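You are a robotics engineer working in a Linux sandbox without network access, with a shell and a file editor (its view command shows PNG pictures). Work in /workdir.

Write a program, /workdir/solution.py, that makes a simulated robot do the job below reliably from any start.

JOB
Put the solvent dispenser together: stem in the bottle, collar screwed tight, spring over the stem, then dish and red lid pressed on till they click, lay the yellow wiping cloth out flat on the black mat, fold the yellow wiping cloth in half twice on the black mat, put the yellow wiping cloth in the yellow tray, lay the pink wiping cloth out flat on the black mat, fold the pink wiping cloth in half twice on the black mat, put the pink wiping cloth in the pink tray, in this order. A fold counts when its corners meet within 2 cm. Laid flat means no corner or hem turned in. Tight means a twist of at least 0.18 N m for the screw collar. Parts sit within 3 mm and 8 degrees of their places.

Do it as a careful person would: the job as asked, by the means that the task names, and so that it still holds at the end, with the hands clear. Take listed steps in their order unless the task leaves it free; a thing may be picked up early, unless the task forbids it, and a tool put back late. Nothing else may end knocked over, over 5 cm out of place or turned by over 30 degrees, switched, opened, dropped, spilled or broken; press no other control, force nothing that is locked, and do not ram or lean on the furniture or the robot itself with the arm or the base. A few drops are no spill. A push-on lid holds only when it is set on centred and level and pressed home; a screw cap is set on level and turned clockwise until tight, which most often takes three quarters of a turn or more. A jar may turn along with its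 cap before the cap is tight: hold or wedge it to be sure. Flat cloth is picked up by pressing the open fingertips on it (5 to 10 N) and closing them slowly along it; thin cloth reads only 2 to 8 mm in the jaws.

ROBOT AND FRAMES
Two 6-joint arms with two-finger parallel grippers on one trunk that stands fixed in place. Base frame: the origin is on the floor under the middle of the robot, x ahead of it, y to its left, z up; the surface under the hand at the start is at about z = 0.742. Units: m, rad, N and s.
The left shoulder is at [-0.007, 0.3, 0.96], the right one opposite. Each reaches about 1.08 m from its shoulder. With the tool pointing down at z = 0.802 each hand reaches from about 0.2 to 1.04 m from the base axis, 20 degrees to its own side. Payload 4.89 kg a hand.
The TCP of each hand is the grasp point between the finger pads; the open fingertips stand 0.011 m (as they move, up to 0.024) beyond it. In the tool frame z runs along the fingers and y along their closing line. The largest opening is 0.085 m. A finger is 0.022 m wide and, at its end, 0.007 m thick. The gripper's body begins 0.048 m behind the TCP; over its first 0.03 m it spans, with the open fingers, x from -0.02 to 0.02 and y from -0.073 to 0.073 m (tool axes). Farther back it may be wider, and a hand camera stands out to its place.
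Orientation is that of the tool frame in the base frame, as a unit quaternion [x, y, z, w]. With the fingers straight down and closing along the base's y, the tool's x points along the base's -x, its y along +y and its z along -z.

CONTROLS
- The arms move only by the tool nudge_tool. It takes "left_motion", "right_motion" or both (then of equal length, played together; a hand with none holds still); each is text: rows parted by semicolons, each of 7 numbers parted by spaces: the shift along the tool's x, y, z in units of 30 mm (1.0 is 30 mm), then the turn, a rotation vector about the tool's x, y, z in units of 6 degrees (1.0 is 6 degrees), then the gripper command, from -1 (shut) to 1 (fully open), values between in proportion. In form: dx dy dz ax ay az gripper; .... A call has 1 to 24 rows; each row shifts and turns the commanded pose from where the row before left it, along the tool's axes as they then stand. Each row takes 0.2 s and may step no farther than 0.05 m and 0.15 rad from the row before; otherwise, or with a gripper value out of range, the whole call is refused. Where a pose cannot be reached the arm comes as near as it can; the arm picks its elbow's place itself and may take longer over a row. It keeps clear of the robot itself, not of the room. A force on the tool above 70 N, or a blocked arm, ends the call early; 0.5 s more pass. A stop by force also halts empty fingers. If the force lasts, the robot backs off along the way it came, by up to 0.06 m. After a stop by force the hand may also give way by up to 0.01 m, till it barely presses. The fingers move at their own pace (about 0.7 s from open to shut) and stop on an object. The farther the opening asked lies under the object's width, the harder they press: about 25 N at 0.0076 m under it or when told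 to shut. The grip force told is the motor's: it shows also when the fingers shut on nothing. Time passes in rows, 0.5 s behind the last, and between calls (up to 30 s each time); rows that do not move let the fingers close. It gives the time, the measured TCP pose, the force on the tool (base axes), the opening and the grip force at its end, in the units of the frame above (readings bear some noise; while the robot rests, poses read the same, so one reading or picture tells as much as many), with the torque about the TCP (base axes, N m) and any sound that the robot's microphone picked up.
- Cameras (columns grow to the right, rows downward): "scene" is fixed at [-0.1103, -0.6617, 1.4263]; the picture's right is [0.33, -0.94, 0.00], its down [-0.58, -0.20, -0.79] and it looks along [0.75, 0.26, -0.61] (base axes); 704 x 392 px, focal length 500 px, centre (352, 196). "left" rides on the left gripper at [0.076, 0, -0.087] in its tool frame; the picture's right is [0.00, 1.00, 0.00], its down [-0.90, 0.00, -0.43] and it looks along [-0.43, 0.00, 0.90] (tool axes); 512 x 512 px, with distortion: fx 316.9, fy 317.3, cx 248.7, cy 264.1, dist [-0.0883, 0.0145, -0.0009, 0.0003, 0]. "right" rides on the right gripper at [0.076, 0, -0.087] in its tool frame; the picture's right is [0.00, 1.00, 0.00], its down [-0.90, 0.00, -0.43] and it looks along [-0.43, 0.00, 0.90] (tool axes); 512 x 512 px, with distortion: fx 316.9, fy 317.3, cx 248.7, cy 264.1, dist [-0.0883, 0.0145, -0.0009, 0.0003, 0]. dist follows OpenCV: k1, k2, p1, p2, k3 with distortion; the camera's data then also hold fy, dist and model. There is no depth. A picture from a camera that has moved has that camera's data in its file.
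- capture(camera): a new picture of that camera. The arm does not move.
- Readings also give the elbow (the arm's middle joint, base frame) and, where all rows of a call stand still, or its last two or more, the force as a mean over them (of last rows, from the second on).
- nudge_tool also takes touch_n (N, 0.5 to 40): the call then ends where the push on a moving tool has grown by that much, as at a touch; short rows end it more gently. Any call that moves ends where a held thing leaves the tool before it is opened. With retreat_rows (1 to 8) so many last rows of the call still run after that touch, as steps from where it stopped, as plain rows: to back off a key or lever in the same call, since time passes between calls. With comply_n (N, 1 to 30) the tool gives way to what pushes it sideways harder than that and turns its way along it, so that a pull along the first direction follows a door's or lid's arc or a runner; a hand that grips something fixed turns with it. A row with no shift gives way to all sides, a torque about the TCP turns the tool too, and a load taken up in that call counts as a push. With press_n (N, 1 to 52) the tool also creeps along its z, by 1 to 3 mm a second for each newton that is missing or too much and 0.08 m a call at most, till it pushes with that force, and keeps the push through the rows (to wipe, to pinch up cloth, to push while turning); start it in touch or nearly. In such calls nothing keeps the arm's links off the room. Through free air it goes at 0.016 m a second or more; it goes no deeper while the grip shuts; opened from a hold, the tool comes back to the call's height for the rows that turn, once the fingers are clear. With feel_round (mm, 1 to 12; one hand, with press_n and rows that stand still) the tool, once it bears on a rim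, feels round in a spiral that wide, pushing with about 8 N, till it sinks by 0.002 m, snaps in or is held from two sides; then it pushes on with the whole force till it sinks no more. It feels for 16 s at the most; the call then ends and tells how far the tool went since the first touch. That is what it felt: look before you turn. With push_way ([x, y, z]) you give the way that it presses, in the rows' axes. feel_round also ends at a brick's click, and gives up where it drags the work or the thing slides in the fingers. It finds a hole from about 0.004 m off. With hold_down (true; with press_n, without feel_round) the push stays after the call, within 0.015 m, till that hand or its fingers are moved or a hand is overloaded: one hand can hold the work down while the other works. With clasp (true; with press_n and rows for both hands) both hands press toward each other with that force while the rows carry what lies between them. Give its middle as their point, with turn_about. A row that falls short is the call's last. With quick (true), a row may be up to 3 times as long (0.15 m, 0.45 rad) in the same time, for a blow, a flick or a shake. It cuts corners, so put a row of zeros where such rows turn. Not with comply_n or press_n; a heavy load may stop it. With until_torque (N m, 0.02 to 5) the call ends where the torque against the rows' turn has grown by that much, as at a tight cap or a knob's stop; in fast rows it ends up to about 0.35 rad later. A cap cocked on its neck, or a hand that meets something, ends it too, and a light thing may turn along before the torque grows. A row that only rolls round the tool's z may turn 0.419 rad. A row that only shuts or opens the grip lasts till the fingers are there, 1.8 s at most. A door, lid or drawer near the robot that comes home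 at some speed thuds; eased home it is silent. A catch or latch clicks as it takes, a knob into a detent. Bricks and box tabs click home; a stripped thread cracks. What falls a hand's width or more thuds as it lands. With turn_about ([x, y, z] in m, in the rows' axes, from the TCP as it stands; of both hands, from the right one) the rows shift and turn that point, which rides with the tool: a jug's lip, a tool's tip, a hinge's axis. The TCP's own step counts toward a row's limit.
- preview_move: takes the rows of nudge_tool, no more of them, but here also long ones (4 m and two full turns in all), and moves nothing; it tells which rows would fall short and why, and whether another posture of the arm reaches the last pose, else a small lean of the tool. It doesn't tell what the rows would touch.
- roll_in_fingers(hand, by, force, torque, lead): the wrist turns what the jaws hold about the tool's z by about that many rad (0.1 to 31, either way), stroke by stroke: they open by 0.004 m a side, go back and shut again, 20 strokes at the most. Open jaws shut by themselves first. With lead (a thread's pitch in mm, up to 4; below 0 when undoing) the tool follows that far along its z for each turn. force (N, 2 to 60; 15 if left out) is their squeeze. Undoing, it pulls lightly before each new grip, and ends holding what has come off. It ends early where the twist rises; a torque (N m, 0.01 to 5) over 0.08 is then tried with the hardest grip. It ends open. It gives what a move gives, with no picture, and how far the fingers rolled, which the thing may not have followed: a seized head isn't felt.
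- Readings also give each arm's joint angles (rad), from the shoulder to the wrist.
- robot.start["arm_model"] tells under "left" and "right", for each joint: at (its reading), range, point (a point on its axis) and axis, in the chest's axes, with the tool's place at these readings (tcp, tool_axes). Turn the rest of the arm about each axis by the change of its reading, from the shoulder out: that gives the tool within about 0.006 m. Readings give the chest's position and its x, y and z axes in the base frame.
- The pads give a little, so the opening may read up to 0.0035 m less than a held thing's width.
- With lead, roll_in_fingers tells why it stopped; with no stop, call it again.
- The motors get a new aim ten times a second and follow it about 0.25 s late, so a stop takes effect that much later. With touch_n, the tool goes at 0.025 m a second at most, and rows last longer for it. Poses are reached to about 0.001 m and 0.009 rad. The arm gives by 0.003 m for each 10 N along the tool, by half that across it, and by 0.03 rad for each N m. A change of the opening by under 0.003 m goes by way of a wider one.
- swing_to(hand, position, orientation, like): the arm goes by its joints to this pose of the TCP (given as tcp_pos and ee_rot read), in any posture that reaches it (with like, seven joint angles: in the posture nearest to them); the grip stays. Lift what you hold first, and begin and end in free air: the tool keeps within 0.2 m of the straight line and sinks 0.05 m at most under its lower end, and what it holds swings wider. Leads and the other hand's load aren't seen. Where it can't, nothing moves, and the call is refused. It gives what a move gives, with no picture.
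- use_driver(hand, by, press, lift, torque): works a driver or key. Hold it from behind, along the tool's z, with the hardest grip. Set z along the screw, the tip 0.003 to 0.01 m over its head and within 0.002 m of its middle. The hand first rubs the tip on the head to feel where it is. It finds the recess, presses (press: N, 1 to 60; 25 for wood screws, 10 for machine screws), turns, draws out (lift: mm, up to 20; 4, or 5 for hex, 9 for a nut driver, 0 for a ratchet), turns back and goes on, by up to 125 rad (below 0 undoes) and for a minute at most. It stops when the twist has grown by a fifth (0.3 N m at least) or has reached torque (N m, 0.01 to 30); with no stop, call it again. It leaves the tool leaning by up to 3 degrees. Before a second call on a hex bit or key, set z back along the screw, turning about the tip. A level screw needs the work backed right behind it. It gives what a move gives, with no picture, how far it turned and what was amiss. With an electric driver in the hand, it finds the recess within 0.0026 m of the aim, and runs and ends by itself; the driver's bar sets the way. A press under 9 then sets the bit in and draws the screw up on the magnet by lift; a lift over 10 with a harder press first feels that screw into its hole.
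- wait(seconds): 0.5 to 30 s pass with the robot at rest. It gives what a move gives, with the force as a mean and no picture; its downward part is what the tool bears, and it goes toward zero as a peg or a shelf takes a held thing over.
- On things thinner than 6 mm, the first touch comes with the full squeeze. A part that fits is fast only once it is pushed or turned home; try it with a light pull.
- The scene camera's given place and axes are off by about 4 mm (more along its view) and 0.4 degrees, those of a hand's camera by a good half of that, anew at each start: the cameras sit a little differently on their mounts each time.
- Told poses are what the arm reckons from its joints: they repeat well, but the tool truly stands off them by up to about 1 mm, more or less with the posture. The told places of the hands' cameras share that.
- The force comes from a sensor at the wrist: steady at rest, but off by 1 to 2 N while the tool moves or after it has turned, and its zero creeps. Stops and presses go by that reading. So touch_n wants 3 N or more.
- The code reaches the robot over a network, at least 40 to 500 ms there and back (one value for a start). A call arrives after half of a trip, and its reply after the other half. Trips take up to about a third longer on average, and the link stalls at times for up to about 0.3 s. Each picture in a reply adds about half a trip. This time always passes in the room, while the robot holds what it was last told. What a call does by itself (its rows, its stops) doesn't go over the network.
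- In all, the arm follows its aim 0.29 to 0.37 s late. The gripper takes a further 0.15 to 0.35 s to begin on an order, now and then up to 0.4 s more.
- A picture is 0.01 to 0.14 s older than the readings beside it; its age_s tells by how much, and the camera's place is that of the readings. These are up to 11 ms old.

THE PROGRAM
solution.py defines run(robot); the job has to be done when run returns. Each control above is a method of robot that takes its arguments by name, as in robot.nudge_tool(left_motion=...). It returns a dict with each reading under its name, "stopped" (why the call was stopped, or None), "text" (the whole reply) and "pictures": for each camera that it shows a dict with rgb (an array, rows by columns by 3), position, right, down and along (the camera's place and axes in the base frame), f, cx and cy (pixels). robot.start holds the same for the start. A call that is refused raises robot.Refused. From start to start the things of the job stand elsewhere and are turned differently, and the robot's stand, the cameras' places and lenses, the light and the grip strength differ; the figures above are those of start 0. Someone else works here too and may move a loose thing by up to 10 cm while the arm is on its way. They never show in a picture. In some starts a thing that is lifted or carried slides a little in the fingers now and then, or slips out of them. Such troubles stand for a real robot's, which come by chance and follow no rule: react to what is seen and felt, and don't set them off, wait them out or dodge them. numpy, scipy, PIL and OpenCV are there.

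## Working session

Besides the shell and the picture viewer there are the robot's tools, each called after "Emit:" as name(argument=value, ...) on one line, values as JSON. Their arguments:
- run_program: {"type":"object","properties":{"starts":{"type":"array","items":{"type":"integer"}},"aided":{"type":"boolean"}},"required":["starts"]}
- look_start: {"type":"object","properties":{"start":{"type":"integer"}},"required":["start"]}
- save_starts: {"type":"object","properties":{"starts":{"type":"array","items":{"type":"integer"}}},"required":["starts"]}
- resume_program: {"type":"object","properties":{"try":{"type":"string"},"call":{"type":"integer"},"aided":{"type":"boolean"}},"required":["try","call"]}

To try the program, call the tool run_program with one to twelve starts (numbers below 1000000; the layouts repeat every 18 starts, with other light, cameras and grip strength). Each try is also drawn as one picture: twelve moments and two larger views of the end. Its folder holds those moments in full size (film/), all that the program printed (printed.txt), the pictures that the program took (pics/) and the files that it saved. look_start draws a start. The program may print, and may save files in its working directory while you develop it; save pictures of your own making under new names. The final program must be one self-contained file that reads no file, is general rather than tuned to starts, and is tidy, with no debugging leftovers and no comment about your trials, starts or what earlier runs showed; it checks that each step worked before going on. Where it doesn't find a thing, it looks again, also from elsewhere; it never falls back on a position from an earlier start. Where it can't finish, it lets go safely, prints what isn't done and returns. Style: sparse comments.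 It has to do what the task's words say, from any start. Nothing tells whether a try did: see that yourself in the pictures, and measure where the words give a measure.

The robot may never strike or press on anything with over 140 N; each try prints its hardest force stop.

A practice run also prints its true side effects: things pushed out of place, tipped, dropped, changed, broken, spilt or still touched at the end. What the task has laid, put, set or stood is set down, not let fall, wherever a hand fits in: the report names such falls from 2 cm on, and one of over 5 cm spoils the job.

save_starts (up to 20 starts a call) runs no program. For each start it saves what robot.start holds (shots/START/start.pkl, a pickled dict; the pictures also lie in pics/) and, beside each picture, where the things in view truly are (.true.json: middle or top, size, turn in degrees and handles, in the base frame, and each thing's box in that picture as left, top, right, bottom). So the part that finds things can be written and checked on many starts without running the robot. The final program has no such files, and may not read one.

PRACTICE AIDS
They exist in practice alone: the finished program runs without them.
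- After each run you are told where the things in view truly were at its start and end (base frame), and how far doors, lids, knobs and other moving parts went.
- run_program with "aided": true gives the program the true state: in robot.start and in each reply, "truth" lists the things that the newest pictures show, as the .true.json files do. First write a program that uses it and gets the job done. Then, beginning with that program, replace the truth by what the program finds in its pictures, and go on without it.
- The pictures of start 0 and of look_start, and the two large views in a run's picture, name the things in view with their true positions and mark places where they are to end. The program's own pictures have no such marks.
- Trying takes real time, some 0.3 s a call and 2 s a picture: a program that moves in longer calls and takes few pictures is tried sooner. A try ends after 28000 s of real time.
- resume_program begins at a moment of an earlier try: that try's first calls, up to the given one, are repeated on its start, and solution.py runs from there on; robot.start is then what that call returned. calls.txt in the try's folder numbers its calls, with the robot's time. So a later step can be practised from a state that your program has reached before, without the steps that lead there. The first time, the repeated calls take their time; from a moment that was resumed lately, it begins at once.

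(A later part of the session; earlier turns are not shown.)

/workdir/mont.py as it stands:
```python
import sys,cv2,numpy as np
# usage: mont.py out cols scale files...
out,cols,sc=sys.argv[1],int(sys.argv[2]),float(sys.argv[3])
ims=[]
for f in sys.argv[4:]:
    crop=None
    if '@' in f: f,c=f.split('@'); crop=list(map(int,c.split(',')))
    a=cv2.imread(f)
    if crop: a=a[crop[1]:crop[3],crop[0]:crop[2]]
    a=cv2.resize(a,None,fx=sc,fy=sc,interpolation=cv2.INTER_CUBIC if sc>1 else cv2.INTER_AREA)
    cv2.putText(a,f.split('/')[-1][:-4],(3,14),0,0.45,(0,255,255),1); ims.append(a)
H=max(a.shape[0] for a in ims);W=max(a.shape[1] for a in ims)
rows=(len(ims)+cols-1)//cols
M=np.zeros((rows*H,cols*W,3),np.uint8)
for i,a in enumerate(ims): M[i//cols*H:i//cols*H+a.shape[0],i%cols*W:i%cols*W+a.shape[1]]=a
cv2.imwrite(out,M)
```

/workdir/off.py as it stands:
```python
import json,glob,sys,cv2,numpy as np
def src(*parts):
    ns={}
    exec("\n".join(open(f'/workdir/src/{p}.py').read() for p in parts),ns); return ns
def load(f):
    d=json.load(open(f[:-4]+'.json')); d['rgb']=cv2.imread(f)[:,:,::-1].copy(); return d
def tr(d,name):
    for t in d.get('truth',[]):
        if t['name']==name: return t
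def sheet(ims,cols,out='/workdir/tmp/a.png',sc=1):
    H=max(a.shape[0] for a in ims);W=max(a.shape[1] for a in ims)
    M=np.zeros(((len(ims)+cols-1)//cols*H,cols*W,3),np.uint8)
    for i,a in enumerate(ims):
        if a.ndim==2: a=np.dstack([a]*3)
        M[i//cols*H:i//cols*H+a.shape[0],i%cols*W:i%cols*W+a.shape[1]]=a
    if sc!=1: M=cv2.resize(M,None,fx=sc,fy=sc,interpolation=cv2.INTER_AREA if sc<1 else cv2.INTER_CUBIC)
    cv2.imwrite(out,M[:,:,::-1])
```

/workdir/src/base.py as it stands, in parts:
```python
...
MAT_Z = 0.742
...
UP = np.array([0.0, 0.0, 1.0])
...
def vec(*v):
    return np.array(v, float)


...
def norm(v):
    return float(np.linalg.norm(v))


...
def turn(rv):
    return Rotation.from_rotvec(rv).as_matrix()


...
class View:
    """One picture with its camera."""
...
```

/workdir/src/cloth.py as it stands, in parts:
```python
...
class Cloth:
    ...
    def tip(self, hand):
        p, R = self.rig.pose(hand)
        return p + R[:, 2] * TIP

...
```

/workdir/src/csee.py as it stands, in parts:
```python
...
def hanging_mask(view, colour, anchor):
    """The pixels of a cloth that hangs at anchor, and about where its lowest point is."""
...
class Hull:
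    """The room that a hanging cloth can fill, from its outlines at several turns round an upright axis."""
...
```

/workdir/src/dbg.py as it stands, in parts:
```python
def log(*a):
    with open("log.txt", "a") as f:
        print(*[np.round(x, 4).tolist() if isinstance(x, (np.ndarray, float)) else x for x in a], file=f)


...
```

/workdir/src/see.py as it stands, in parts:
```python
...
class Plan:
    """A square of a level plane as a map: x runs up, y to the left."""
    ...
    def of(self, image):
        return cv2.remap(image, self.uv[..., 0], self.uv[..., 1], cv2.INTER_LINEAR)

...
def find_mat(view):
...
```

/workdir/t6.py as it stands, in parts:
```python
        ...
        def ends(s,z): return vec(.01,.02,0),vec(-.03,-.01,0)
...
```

View /workdir/tmp/a.png

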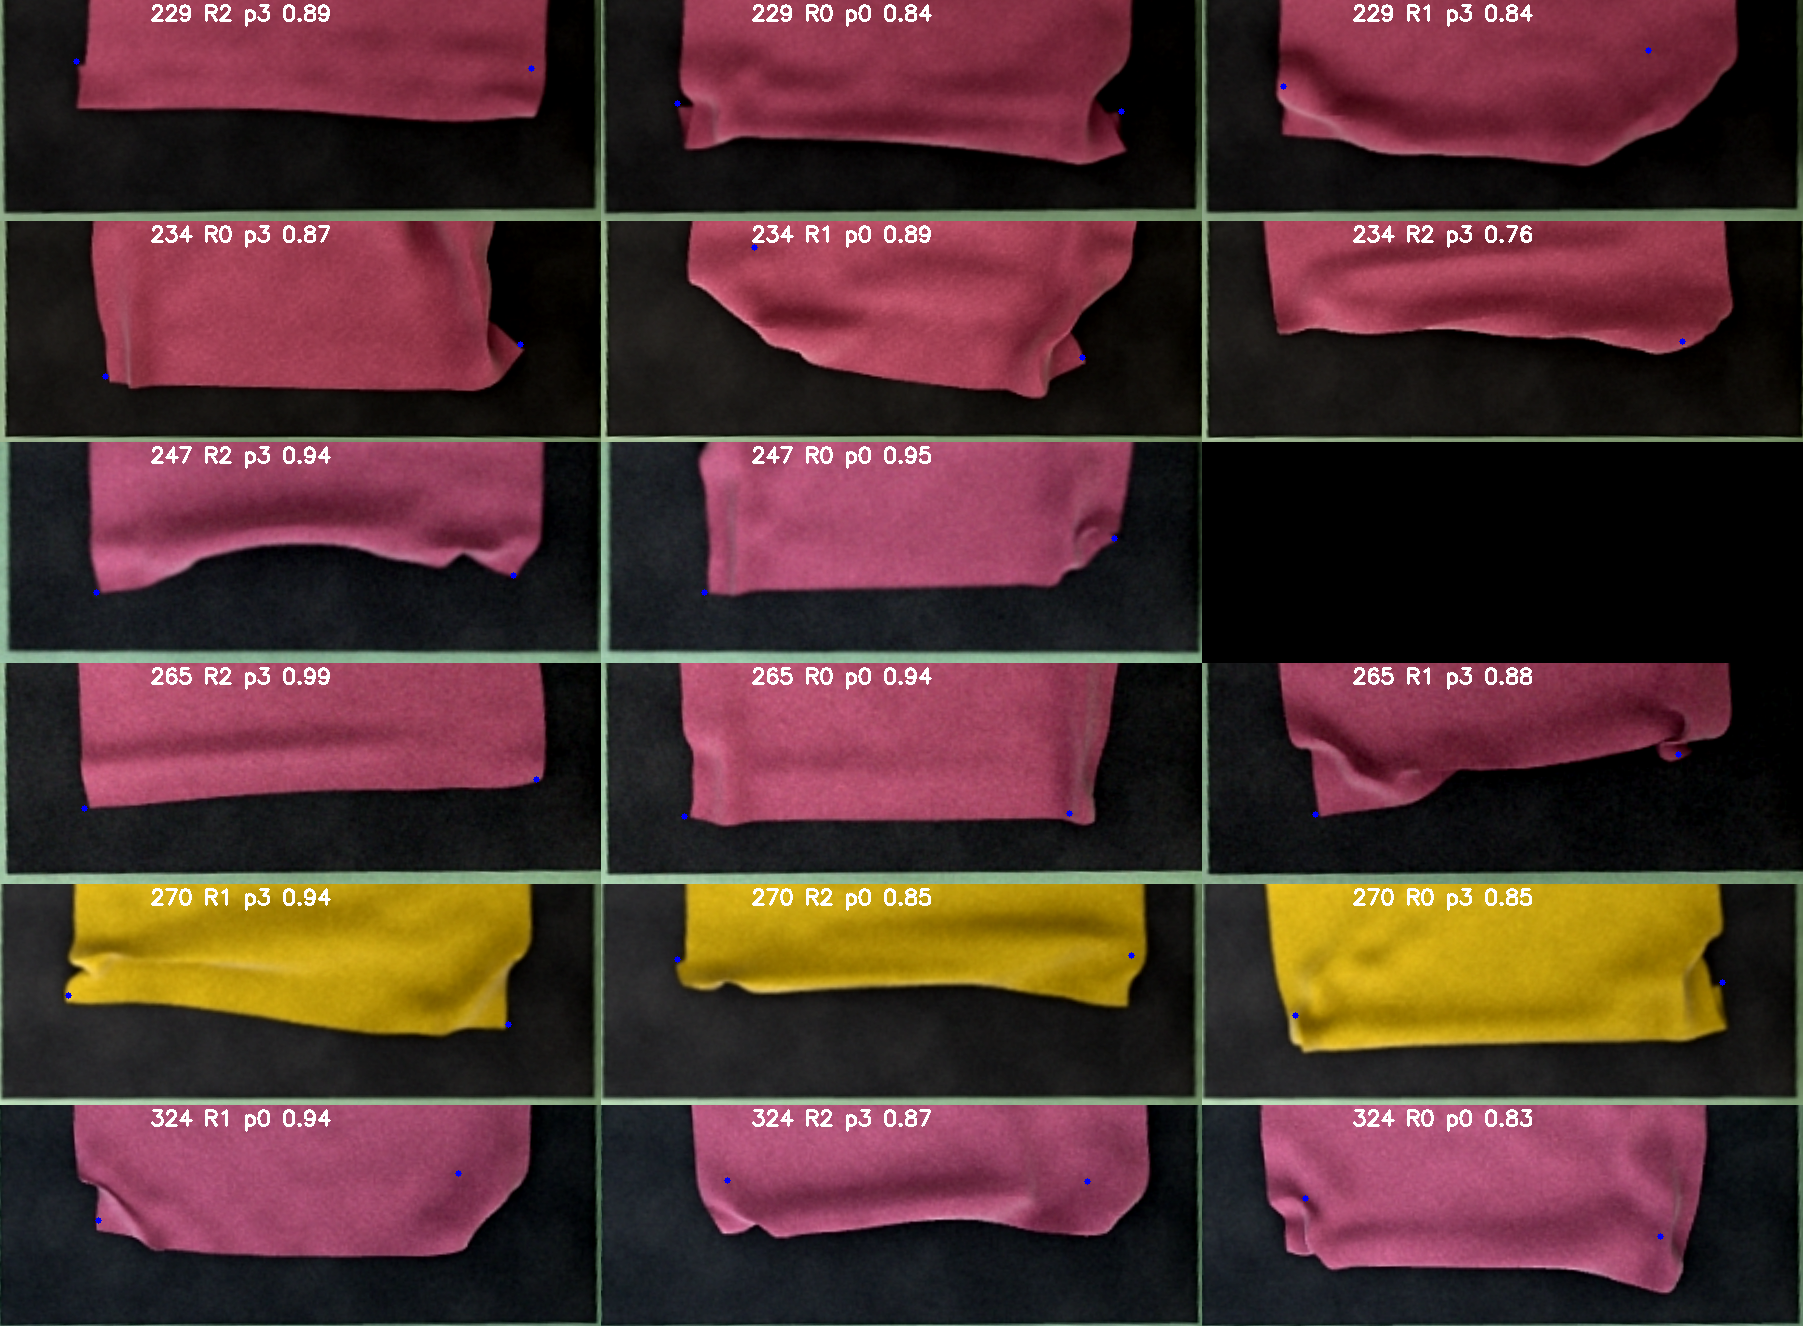

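View /workdir/tmp/b.png

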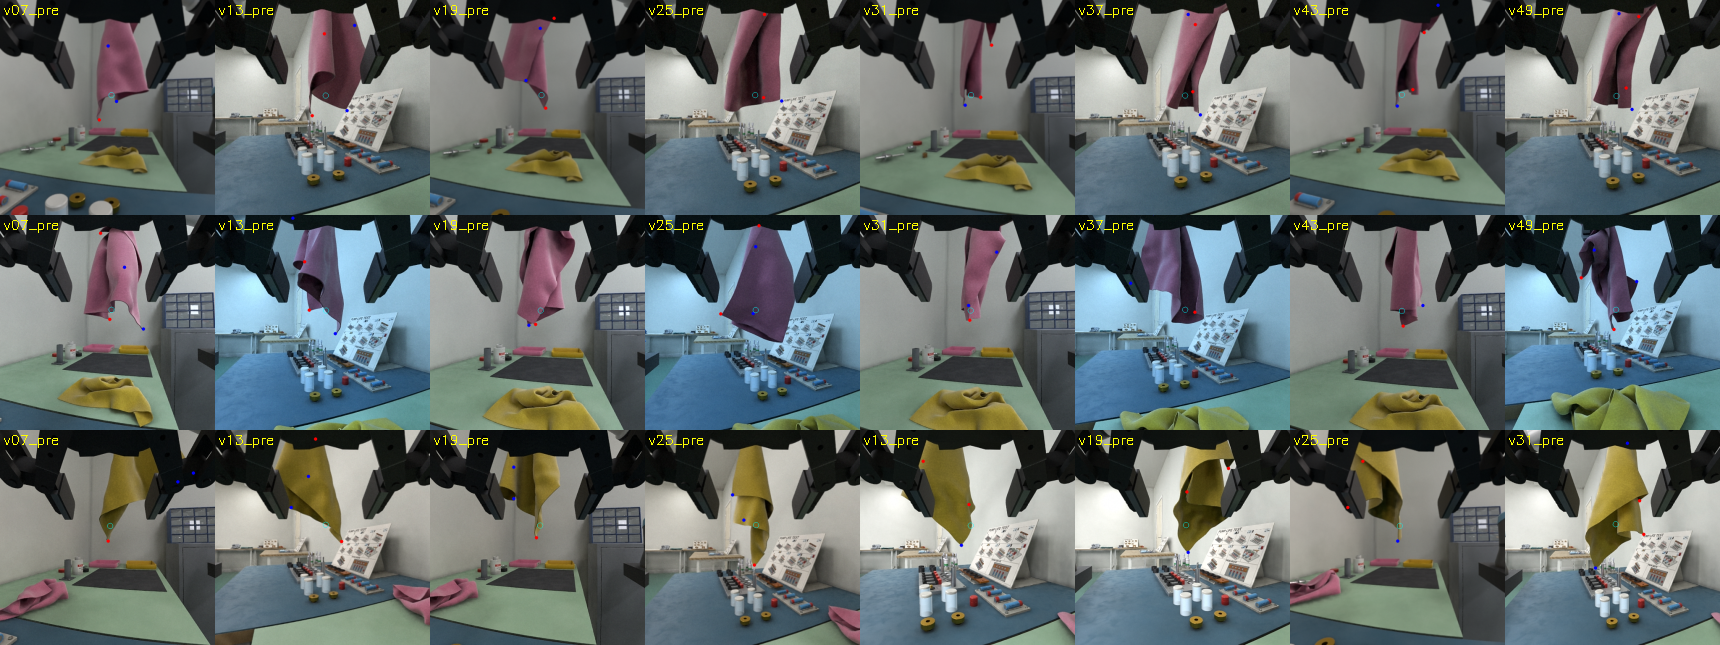

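```bash
cd /workdir
R=runs/017_start265; ls $R | grep ^v | tr '\n' ' '; grep -nE "capture" $R/calls.txt | tail -14 | tr '\n' ';'; echo; for s in 229 324 270; do grep -E "capture" runs/017_start$s/calls.txt | tail -7 | tr '\n' ';'; echo; done; grep -h "^stretch" runs/017_*/log.txt | awk '{print $2,$3,$4}' | tr '\n' ';'; tail -22 $R/log.txt | cut -c1-190; python3 mont.py tmp/a.png 5 0.7 $R/v*_fold1.png $R/v3[0-9]_hang.png $R/v*_fold2.png $R/s*_end.png runs/017_start252/s01*.png runs/017_start252/pics/000_right.png
```

```text
v02_heap.png v07_pre.png v08_took.png v13_pre.png v14_took.png v15_hang.png v17_lay.png v18_hang.png v20_lay.png v21_hang.png v23_lay.png v24_hang.png v26_lay.png v27_hang.png v29_fold1.png v30_hang.png v33_fold2.png v34_hang.png v36_end.png 49:49 81.2 s capture;56:56 96.5 s capture;61:61 108.5 s capture;68:68 123.5 s capture;73:73 136.0 s capture;80:80 152.1 s capture;85:85 164.6 s capture;91:91 182.1 s capture;96:96 192.9 s capture;102:102 208.3 s capture;107:107 217.5 s capture;109:109 220.2 s capture;115:115 231.7 s capture;120:120 241.5 s capture;
88 150.9 s capture;95 167.0 s capture;100 179.0 s capture;107 193.6 s capture;112 206.8 s capture;119 222.9 s capture;124 235.6 s capture;
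45 81.7 s capture;52 97.6 s capture;57 109.7 s capture;64 123.2 s capture;69 135.6 s capture;76 150.9 s capture;81 163.3 s capture;
85 132.9 s capture;92 148.0 s capture;97 159.8 s capture;104 171.9 s capture;109 183.7 s capture;116 198.9 s capture;121 210.2 s capture;
0.1941 0.2432 True;0.2229 0.248 True;0.1882 0.1976 True;0.1825 0.1922 True;0.2036 0.2664 True;0.1706 0.1881 True;0.1674 0.1825 True;0.2135 0.2353 True;0.2023 0.2521 True;0.2174 0.2317 True;0.1621 0.1852 True;0.2304 0.297 True;0.1946 0.2253 False;0.1874 0.1995 True;0.1588 0.1798 True;0.2027 0.2648 True;0.1947 0.208 True;0.235 0.2412 True;0.1821 0.2041 True;0.1958 0.2574 True;0.2118 0.2656 True;0.1698 0.1989 False;0.2092 0.2395 False;0.2373 0.2643 True;0.2014 0.2333 True;0.221 0.2506 False;0.2197 0.2489 False;0.2099 0.2842 True;0.2067 0.2364 False;0.1599 0.1896 False;0.1676 0.1962 False;0.2547 0.3017 True;0.1867 0.2003 True;0.1864 0.1935 True;0.1697 0.1864 True;opened 159.0 [0.4347, -0.3804, 0.7677] yaw 0.79 F [0.3, 0.2, 0.9] Tz 0.01 gap 0.0404  
opened 159.0 [0.4361, -0.5905, 0.7692] yaw -0.78 F [0.3, 0.5, 0.6] Tz -0.01 gap 0.04  
  T lay [[0.669, -0.329, 0.743], [0.411, -0.373, 0.744], [0.447, -0.591, 0.743], [0.692, -0.602, 0.747]] 0.88 0.77 
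pinch 178.9 [0.5437, -0.3678, 0.7674] yaw -1.44 F [1.7, -0.3, 6.4] Tz -0.03 gap 0.0032  
pinch 178.9 [0.5714, -0.5985, 0.7677] yaw 1.70 F [-2.2, 0.3, 9.4] Tz -0.01 gap 0.0029  
pinched [0.0024, 0.0029]
  S hang [[0.551, -0.342, 0.781], [0.54, -0.35, 0.758], [0.545, -0.603, 0.756], [0.551, -0.614, 0.783]] 0.12 0.904
opened 187.8 [0.4594, -0.3698, 0.7737] yaw -1.57 F [-0.1, 0.4, -0.9] Tz -0.02 gap 0.03  
opened 187.8 [0.4607, -0.6002, 0.7739] yaw 1.57 F [0.3, 0.4, -0.4] Tz -0.02 gap 0.03  
  T fold1 [[0.598, -0.342, 0.747], [0.623, -0.349, 0.743], [0.62, -0.613, 0.754], [0.596, -0.617, 0.75]] 0.54 0.76 
pinch 205.2 [0.554, -0.4828, 0.7682] yaw 0.00 F [-0.1, 0.6, 4.7] Tz -0.02 gap 0.0029  
pinched [0.0024]
  S hang [[0.605, -0.478, 0.764], [0.595, -0.355, 0.743], [0.593, -0.601, 0.755], [0.597, -0.489, 0.766]] 0.29 0.901
opened 213.7 [0.5543, -0.5718, 0.7752] yaw 0.00 F [0.2, 0.5, -0.5] Tz -0.02 gap 0.0355  
tray (array([ 0.73097272, -0.77940335,  0.77      ]), 0.12246102810171222) {'name': 'pink tray', 'top': [0.731, -0.778, 0.744], 'size': [0.184, 0.184], 'yaw': -83.0}
  T fold2 [[0.609, -0.426, 0.756], [0.588, -0.355, 0.743], [0.515, -0.546, 0.755], [0.6, -0.48, 0.754]] 0.28 0.786 
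stow 1
pinch 228.8 [0.5604, -0.5026, 0.7704] yaw 0.36 F [-0.9, 1.3, 10.0] Tz 0.01 gap 0.0019  
pinched [0.0019]
  S hang [[0.626, -0.473, 0.909], [0.521, -0.453, 0.754], [0.514, -0.548, 0.755], [0.586, -0.531, 0.784]] 0.14 0.937
opened 238.6 [0.7319, -0.7786, 0.7811] yaw 0.12 F [0.2, -0.2, 0.1] Tz 0.0 gap 0.0496  
  T end [[0.805, -0.757, 0.745], [0.677, -0.664, 0.788], [0.605, -0.648, 0.743], [0.695, -0.816, 0.748]] 0.34 0.797 
```

View /workdir/tmp/a.png

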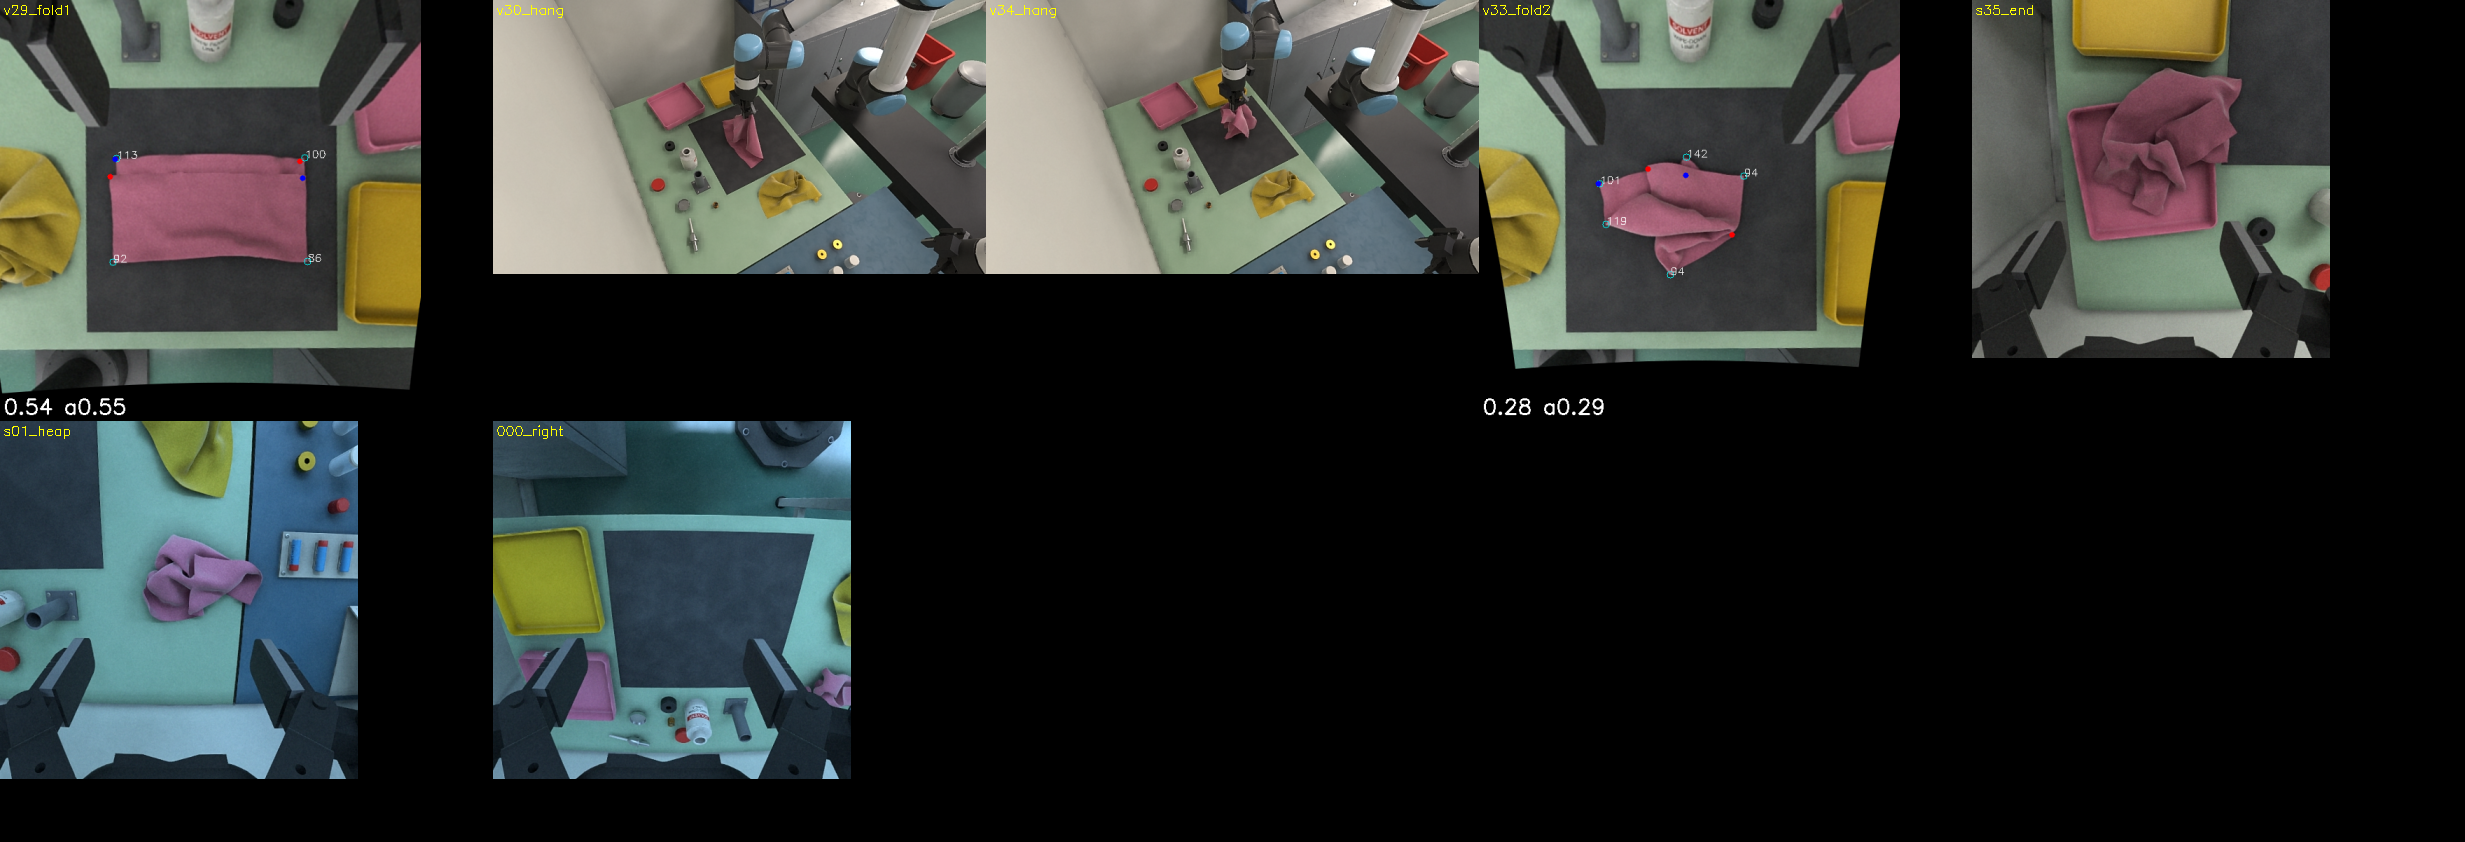

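```bash
cd /workdir; cat > z2.py <<'E'
from off import *
ns=src('base','see','csee'); globals().update(ns)
rows=[]
fs=sorted(glob.glob('runs/01[4-7]_*/pics/000_right.png'))+sorted(glob.glob('shots/*/pics/*right.png'))
for f in fs:
    d=load(f); v=View(d); m=find_mat(v)
    im=v.rgb.astype(float)
    fin=im[v.free<.5]; body=im[492:510,190:320].reshape(-1,3)
    s=f.split('/')[1]
    b=body.mean(0); fm=np.median(fin,0)
    if m is not None:
        pl=Plan(v,m,.15,MAT_Z,.003); c=np.median(pl.of(v.rgb)[pl.seen],0)
    else: c=np.array([np.nan]*3)
    fin2=fin[(fin.sum(1)<np.percentile(fin.sum(1),60))].mean(0)
    rows.append((c[0]/c[1],c[2]/c[1],b[0]/b[1],b[2]/b[1],fin2[0]/fin2[1],fin2[2]/fin2[1],c[1],b[1],fin2[1]))
    if m is None or abs(rows[-1][0]-1)>.13 or abs(rows[-1][1]-1.03)>.13: print(s,np.round(rows[-1],2))
r=np.array(rows); r=r[~np.isnan(r[:,0])]
print(len(r),r.mean(0).round(2),r.std(0).round(3))
print('body resid',(r[:,:2]/r[:,2:4]).mean(0),(r[:,:2]/r[:,2:4]).std(0),'fing',(r[:,:2]/r[:,4:6]).mean(0),(r[:,:2]/r[:,4:6]).std(0))
E
python3 z2.py; cat > z3.py <<'E'
from off import *
import time
ns=src('base','see','csee'); globals().update(ns)
HOOK=vec(.5,-.04,0)
for r in sorted(glob.glob('runs/017_*')):
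    col=open(r+'/log.txt').readline().split()[2]
    fs=sorted(glob.glob(r+'/s*_scan.png')); out=[]
    for k in range(0,len(fs),4):
        S=[];T=[]
        for f,yaw in zip(fs[k:k+4],(-1.2,-.4,.4,1.2)):
            d=load(f); v=View(d); m,low=hanging_mask(v,col,HOOK)
            if m is not None: S.append((v,m,yaw)); l=low
            t=tr(d,col+' wiping cloth'); T.append((np.array(t['own_corners'])-HOOK)@turn(UP*yaw))
        T=np.array(T); i=np.argmin(T[:,:,2].mean(0)); tip=T[:,i]; z2=np.sort(T[:,:,2].mean(0))[1]
        h=Hull(HOOK,S,l[2]); e=np.mean(h.ends(h.low+.005),0)
        out.append("%+.0f/%.0f/s%.0f/%.0f"%(1000*(h.low-tip[:,2].mean()),1000*norm((e-tip.mean(0))[:2]),1000*np.linalg.norm(tip-tip.mean(0),axis=1).max(),1000*(z2-tip[:,2].mean())))
    print(r[9:],col[0],' '.join(out))
E
python3 z3.py
```

```text
017_start252 [  nan   nan  0.69  1.23  0.69  1.23   nan 39.41 38.81]
017_start270 [  nan   nan  1.02  0.97  1.02  0.97   nan 47.14 43.93]
12 [  nan   nan  1.01  0.94  1.02  0.94   nan 55.42 45.43]
55 [ 0.99  1.04  0.99  0.99  0.99  0.99 57.95 39.52 36.97] [0.034 0.029 0.037 0.034 0.039 0.034 5.757 7.663 5.549]
body resid [0.99665446 1.04126608] [0.01036273 0.01240885] fing [0.99327086 1.04611192] [0.0109363 0.0115674]
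start211 p +18/27/s31/44 +15/39/s4/8 +5/9/s5/36 -6/83/s8/16 +2/7/s3/20 +14/34/s5/49 +4/5/s3/35 +4/33/s4/49
start229 p +2/15/s4/31 +43/20/s20/97 +20/6/s6/82 +6/7/s4/41
start234 p +8/6/s6/23 +37/29/s45/109 +7/9/s9/18 +5/1/s10/92
start247 p +0/16/s3/23 +6/14/s4/96 +8/6/s26/30 +16/7/s4/75
start252 p +14/16/s5/19 +24/16/s2/43 +5/36/s5/1 -10/55/s6/19 +1/27/s4/25 -13/30/s12/59 +6/22/s12/40 +17/31/s3/88
start265 p +6/4/s4/16 +7/4/s4/113
start270 y +9/8/s12/95 +8/24/s45/55 +10/14/s13/98 +12/9/s5/57
start283 y +5/4/s12/121 +6/6/s6/89 +11/4/s7/93 +13/7/s10/78
start288 y +6/24/s16/97 +4/1/s6/77 +4/5/s3/75 +10/2/s5/100
start301 y +6/7/s5/84 +14/8/s22/78 +29/22/s41/79 +5/9/s4/41 +16/7/s9/67
start306 p +4/21/s3/11 +3/17/s4/36 +11/8/s8/89 +5/9/s7/66
start324 p +3/9/s6/32 +9/7/s14/121
```

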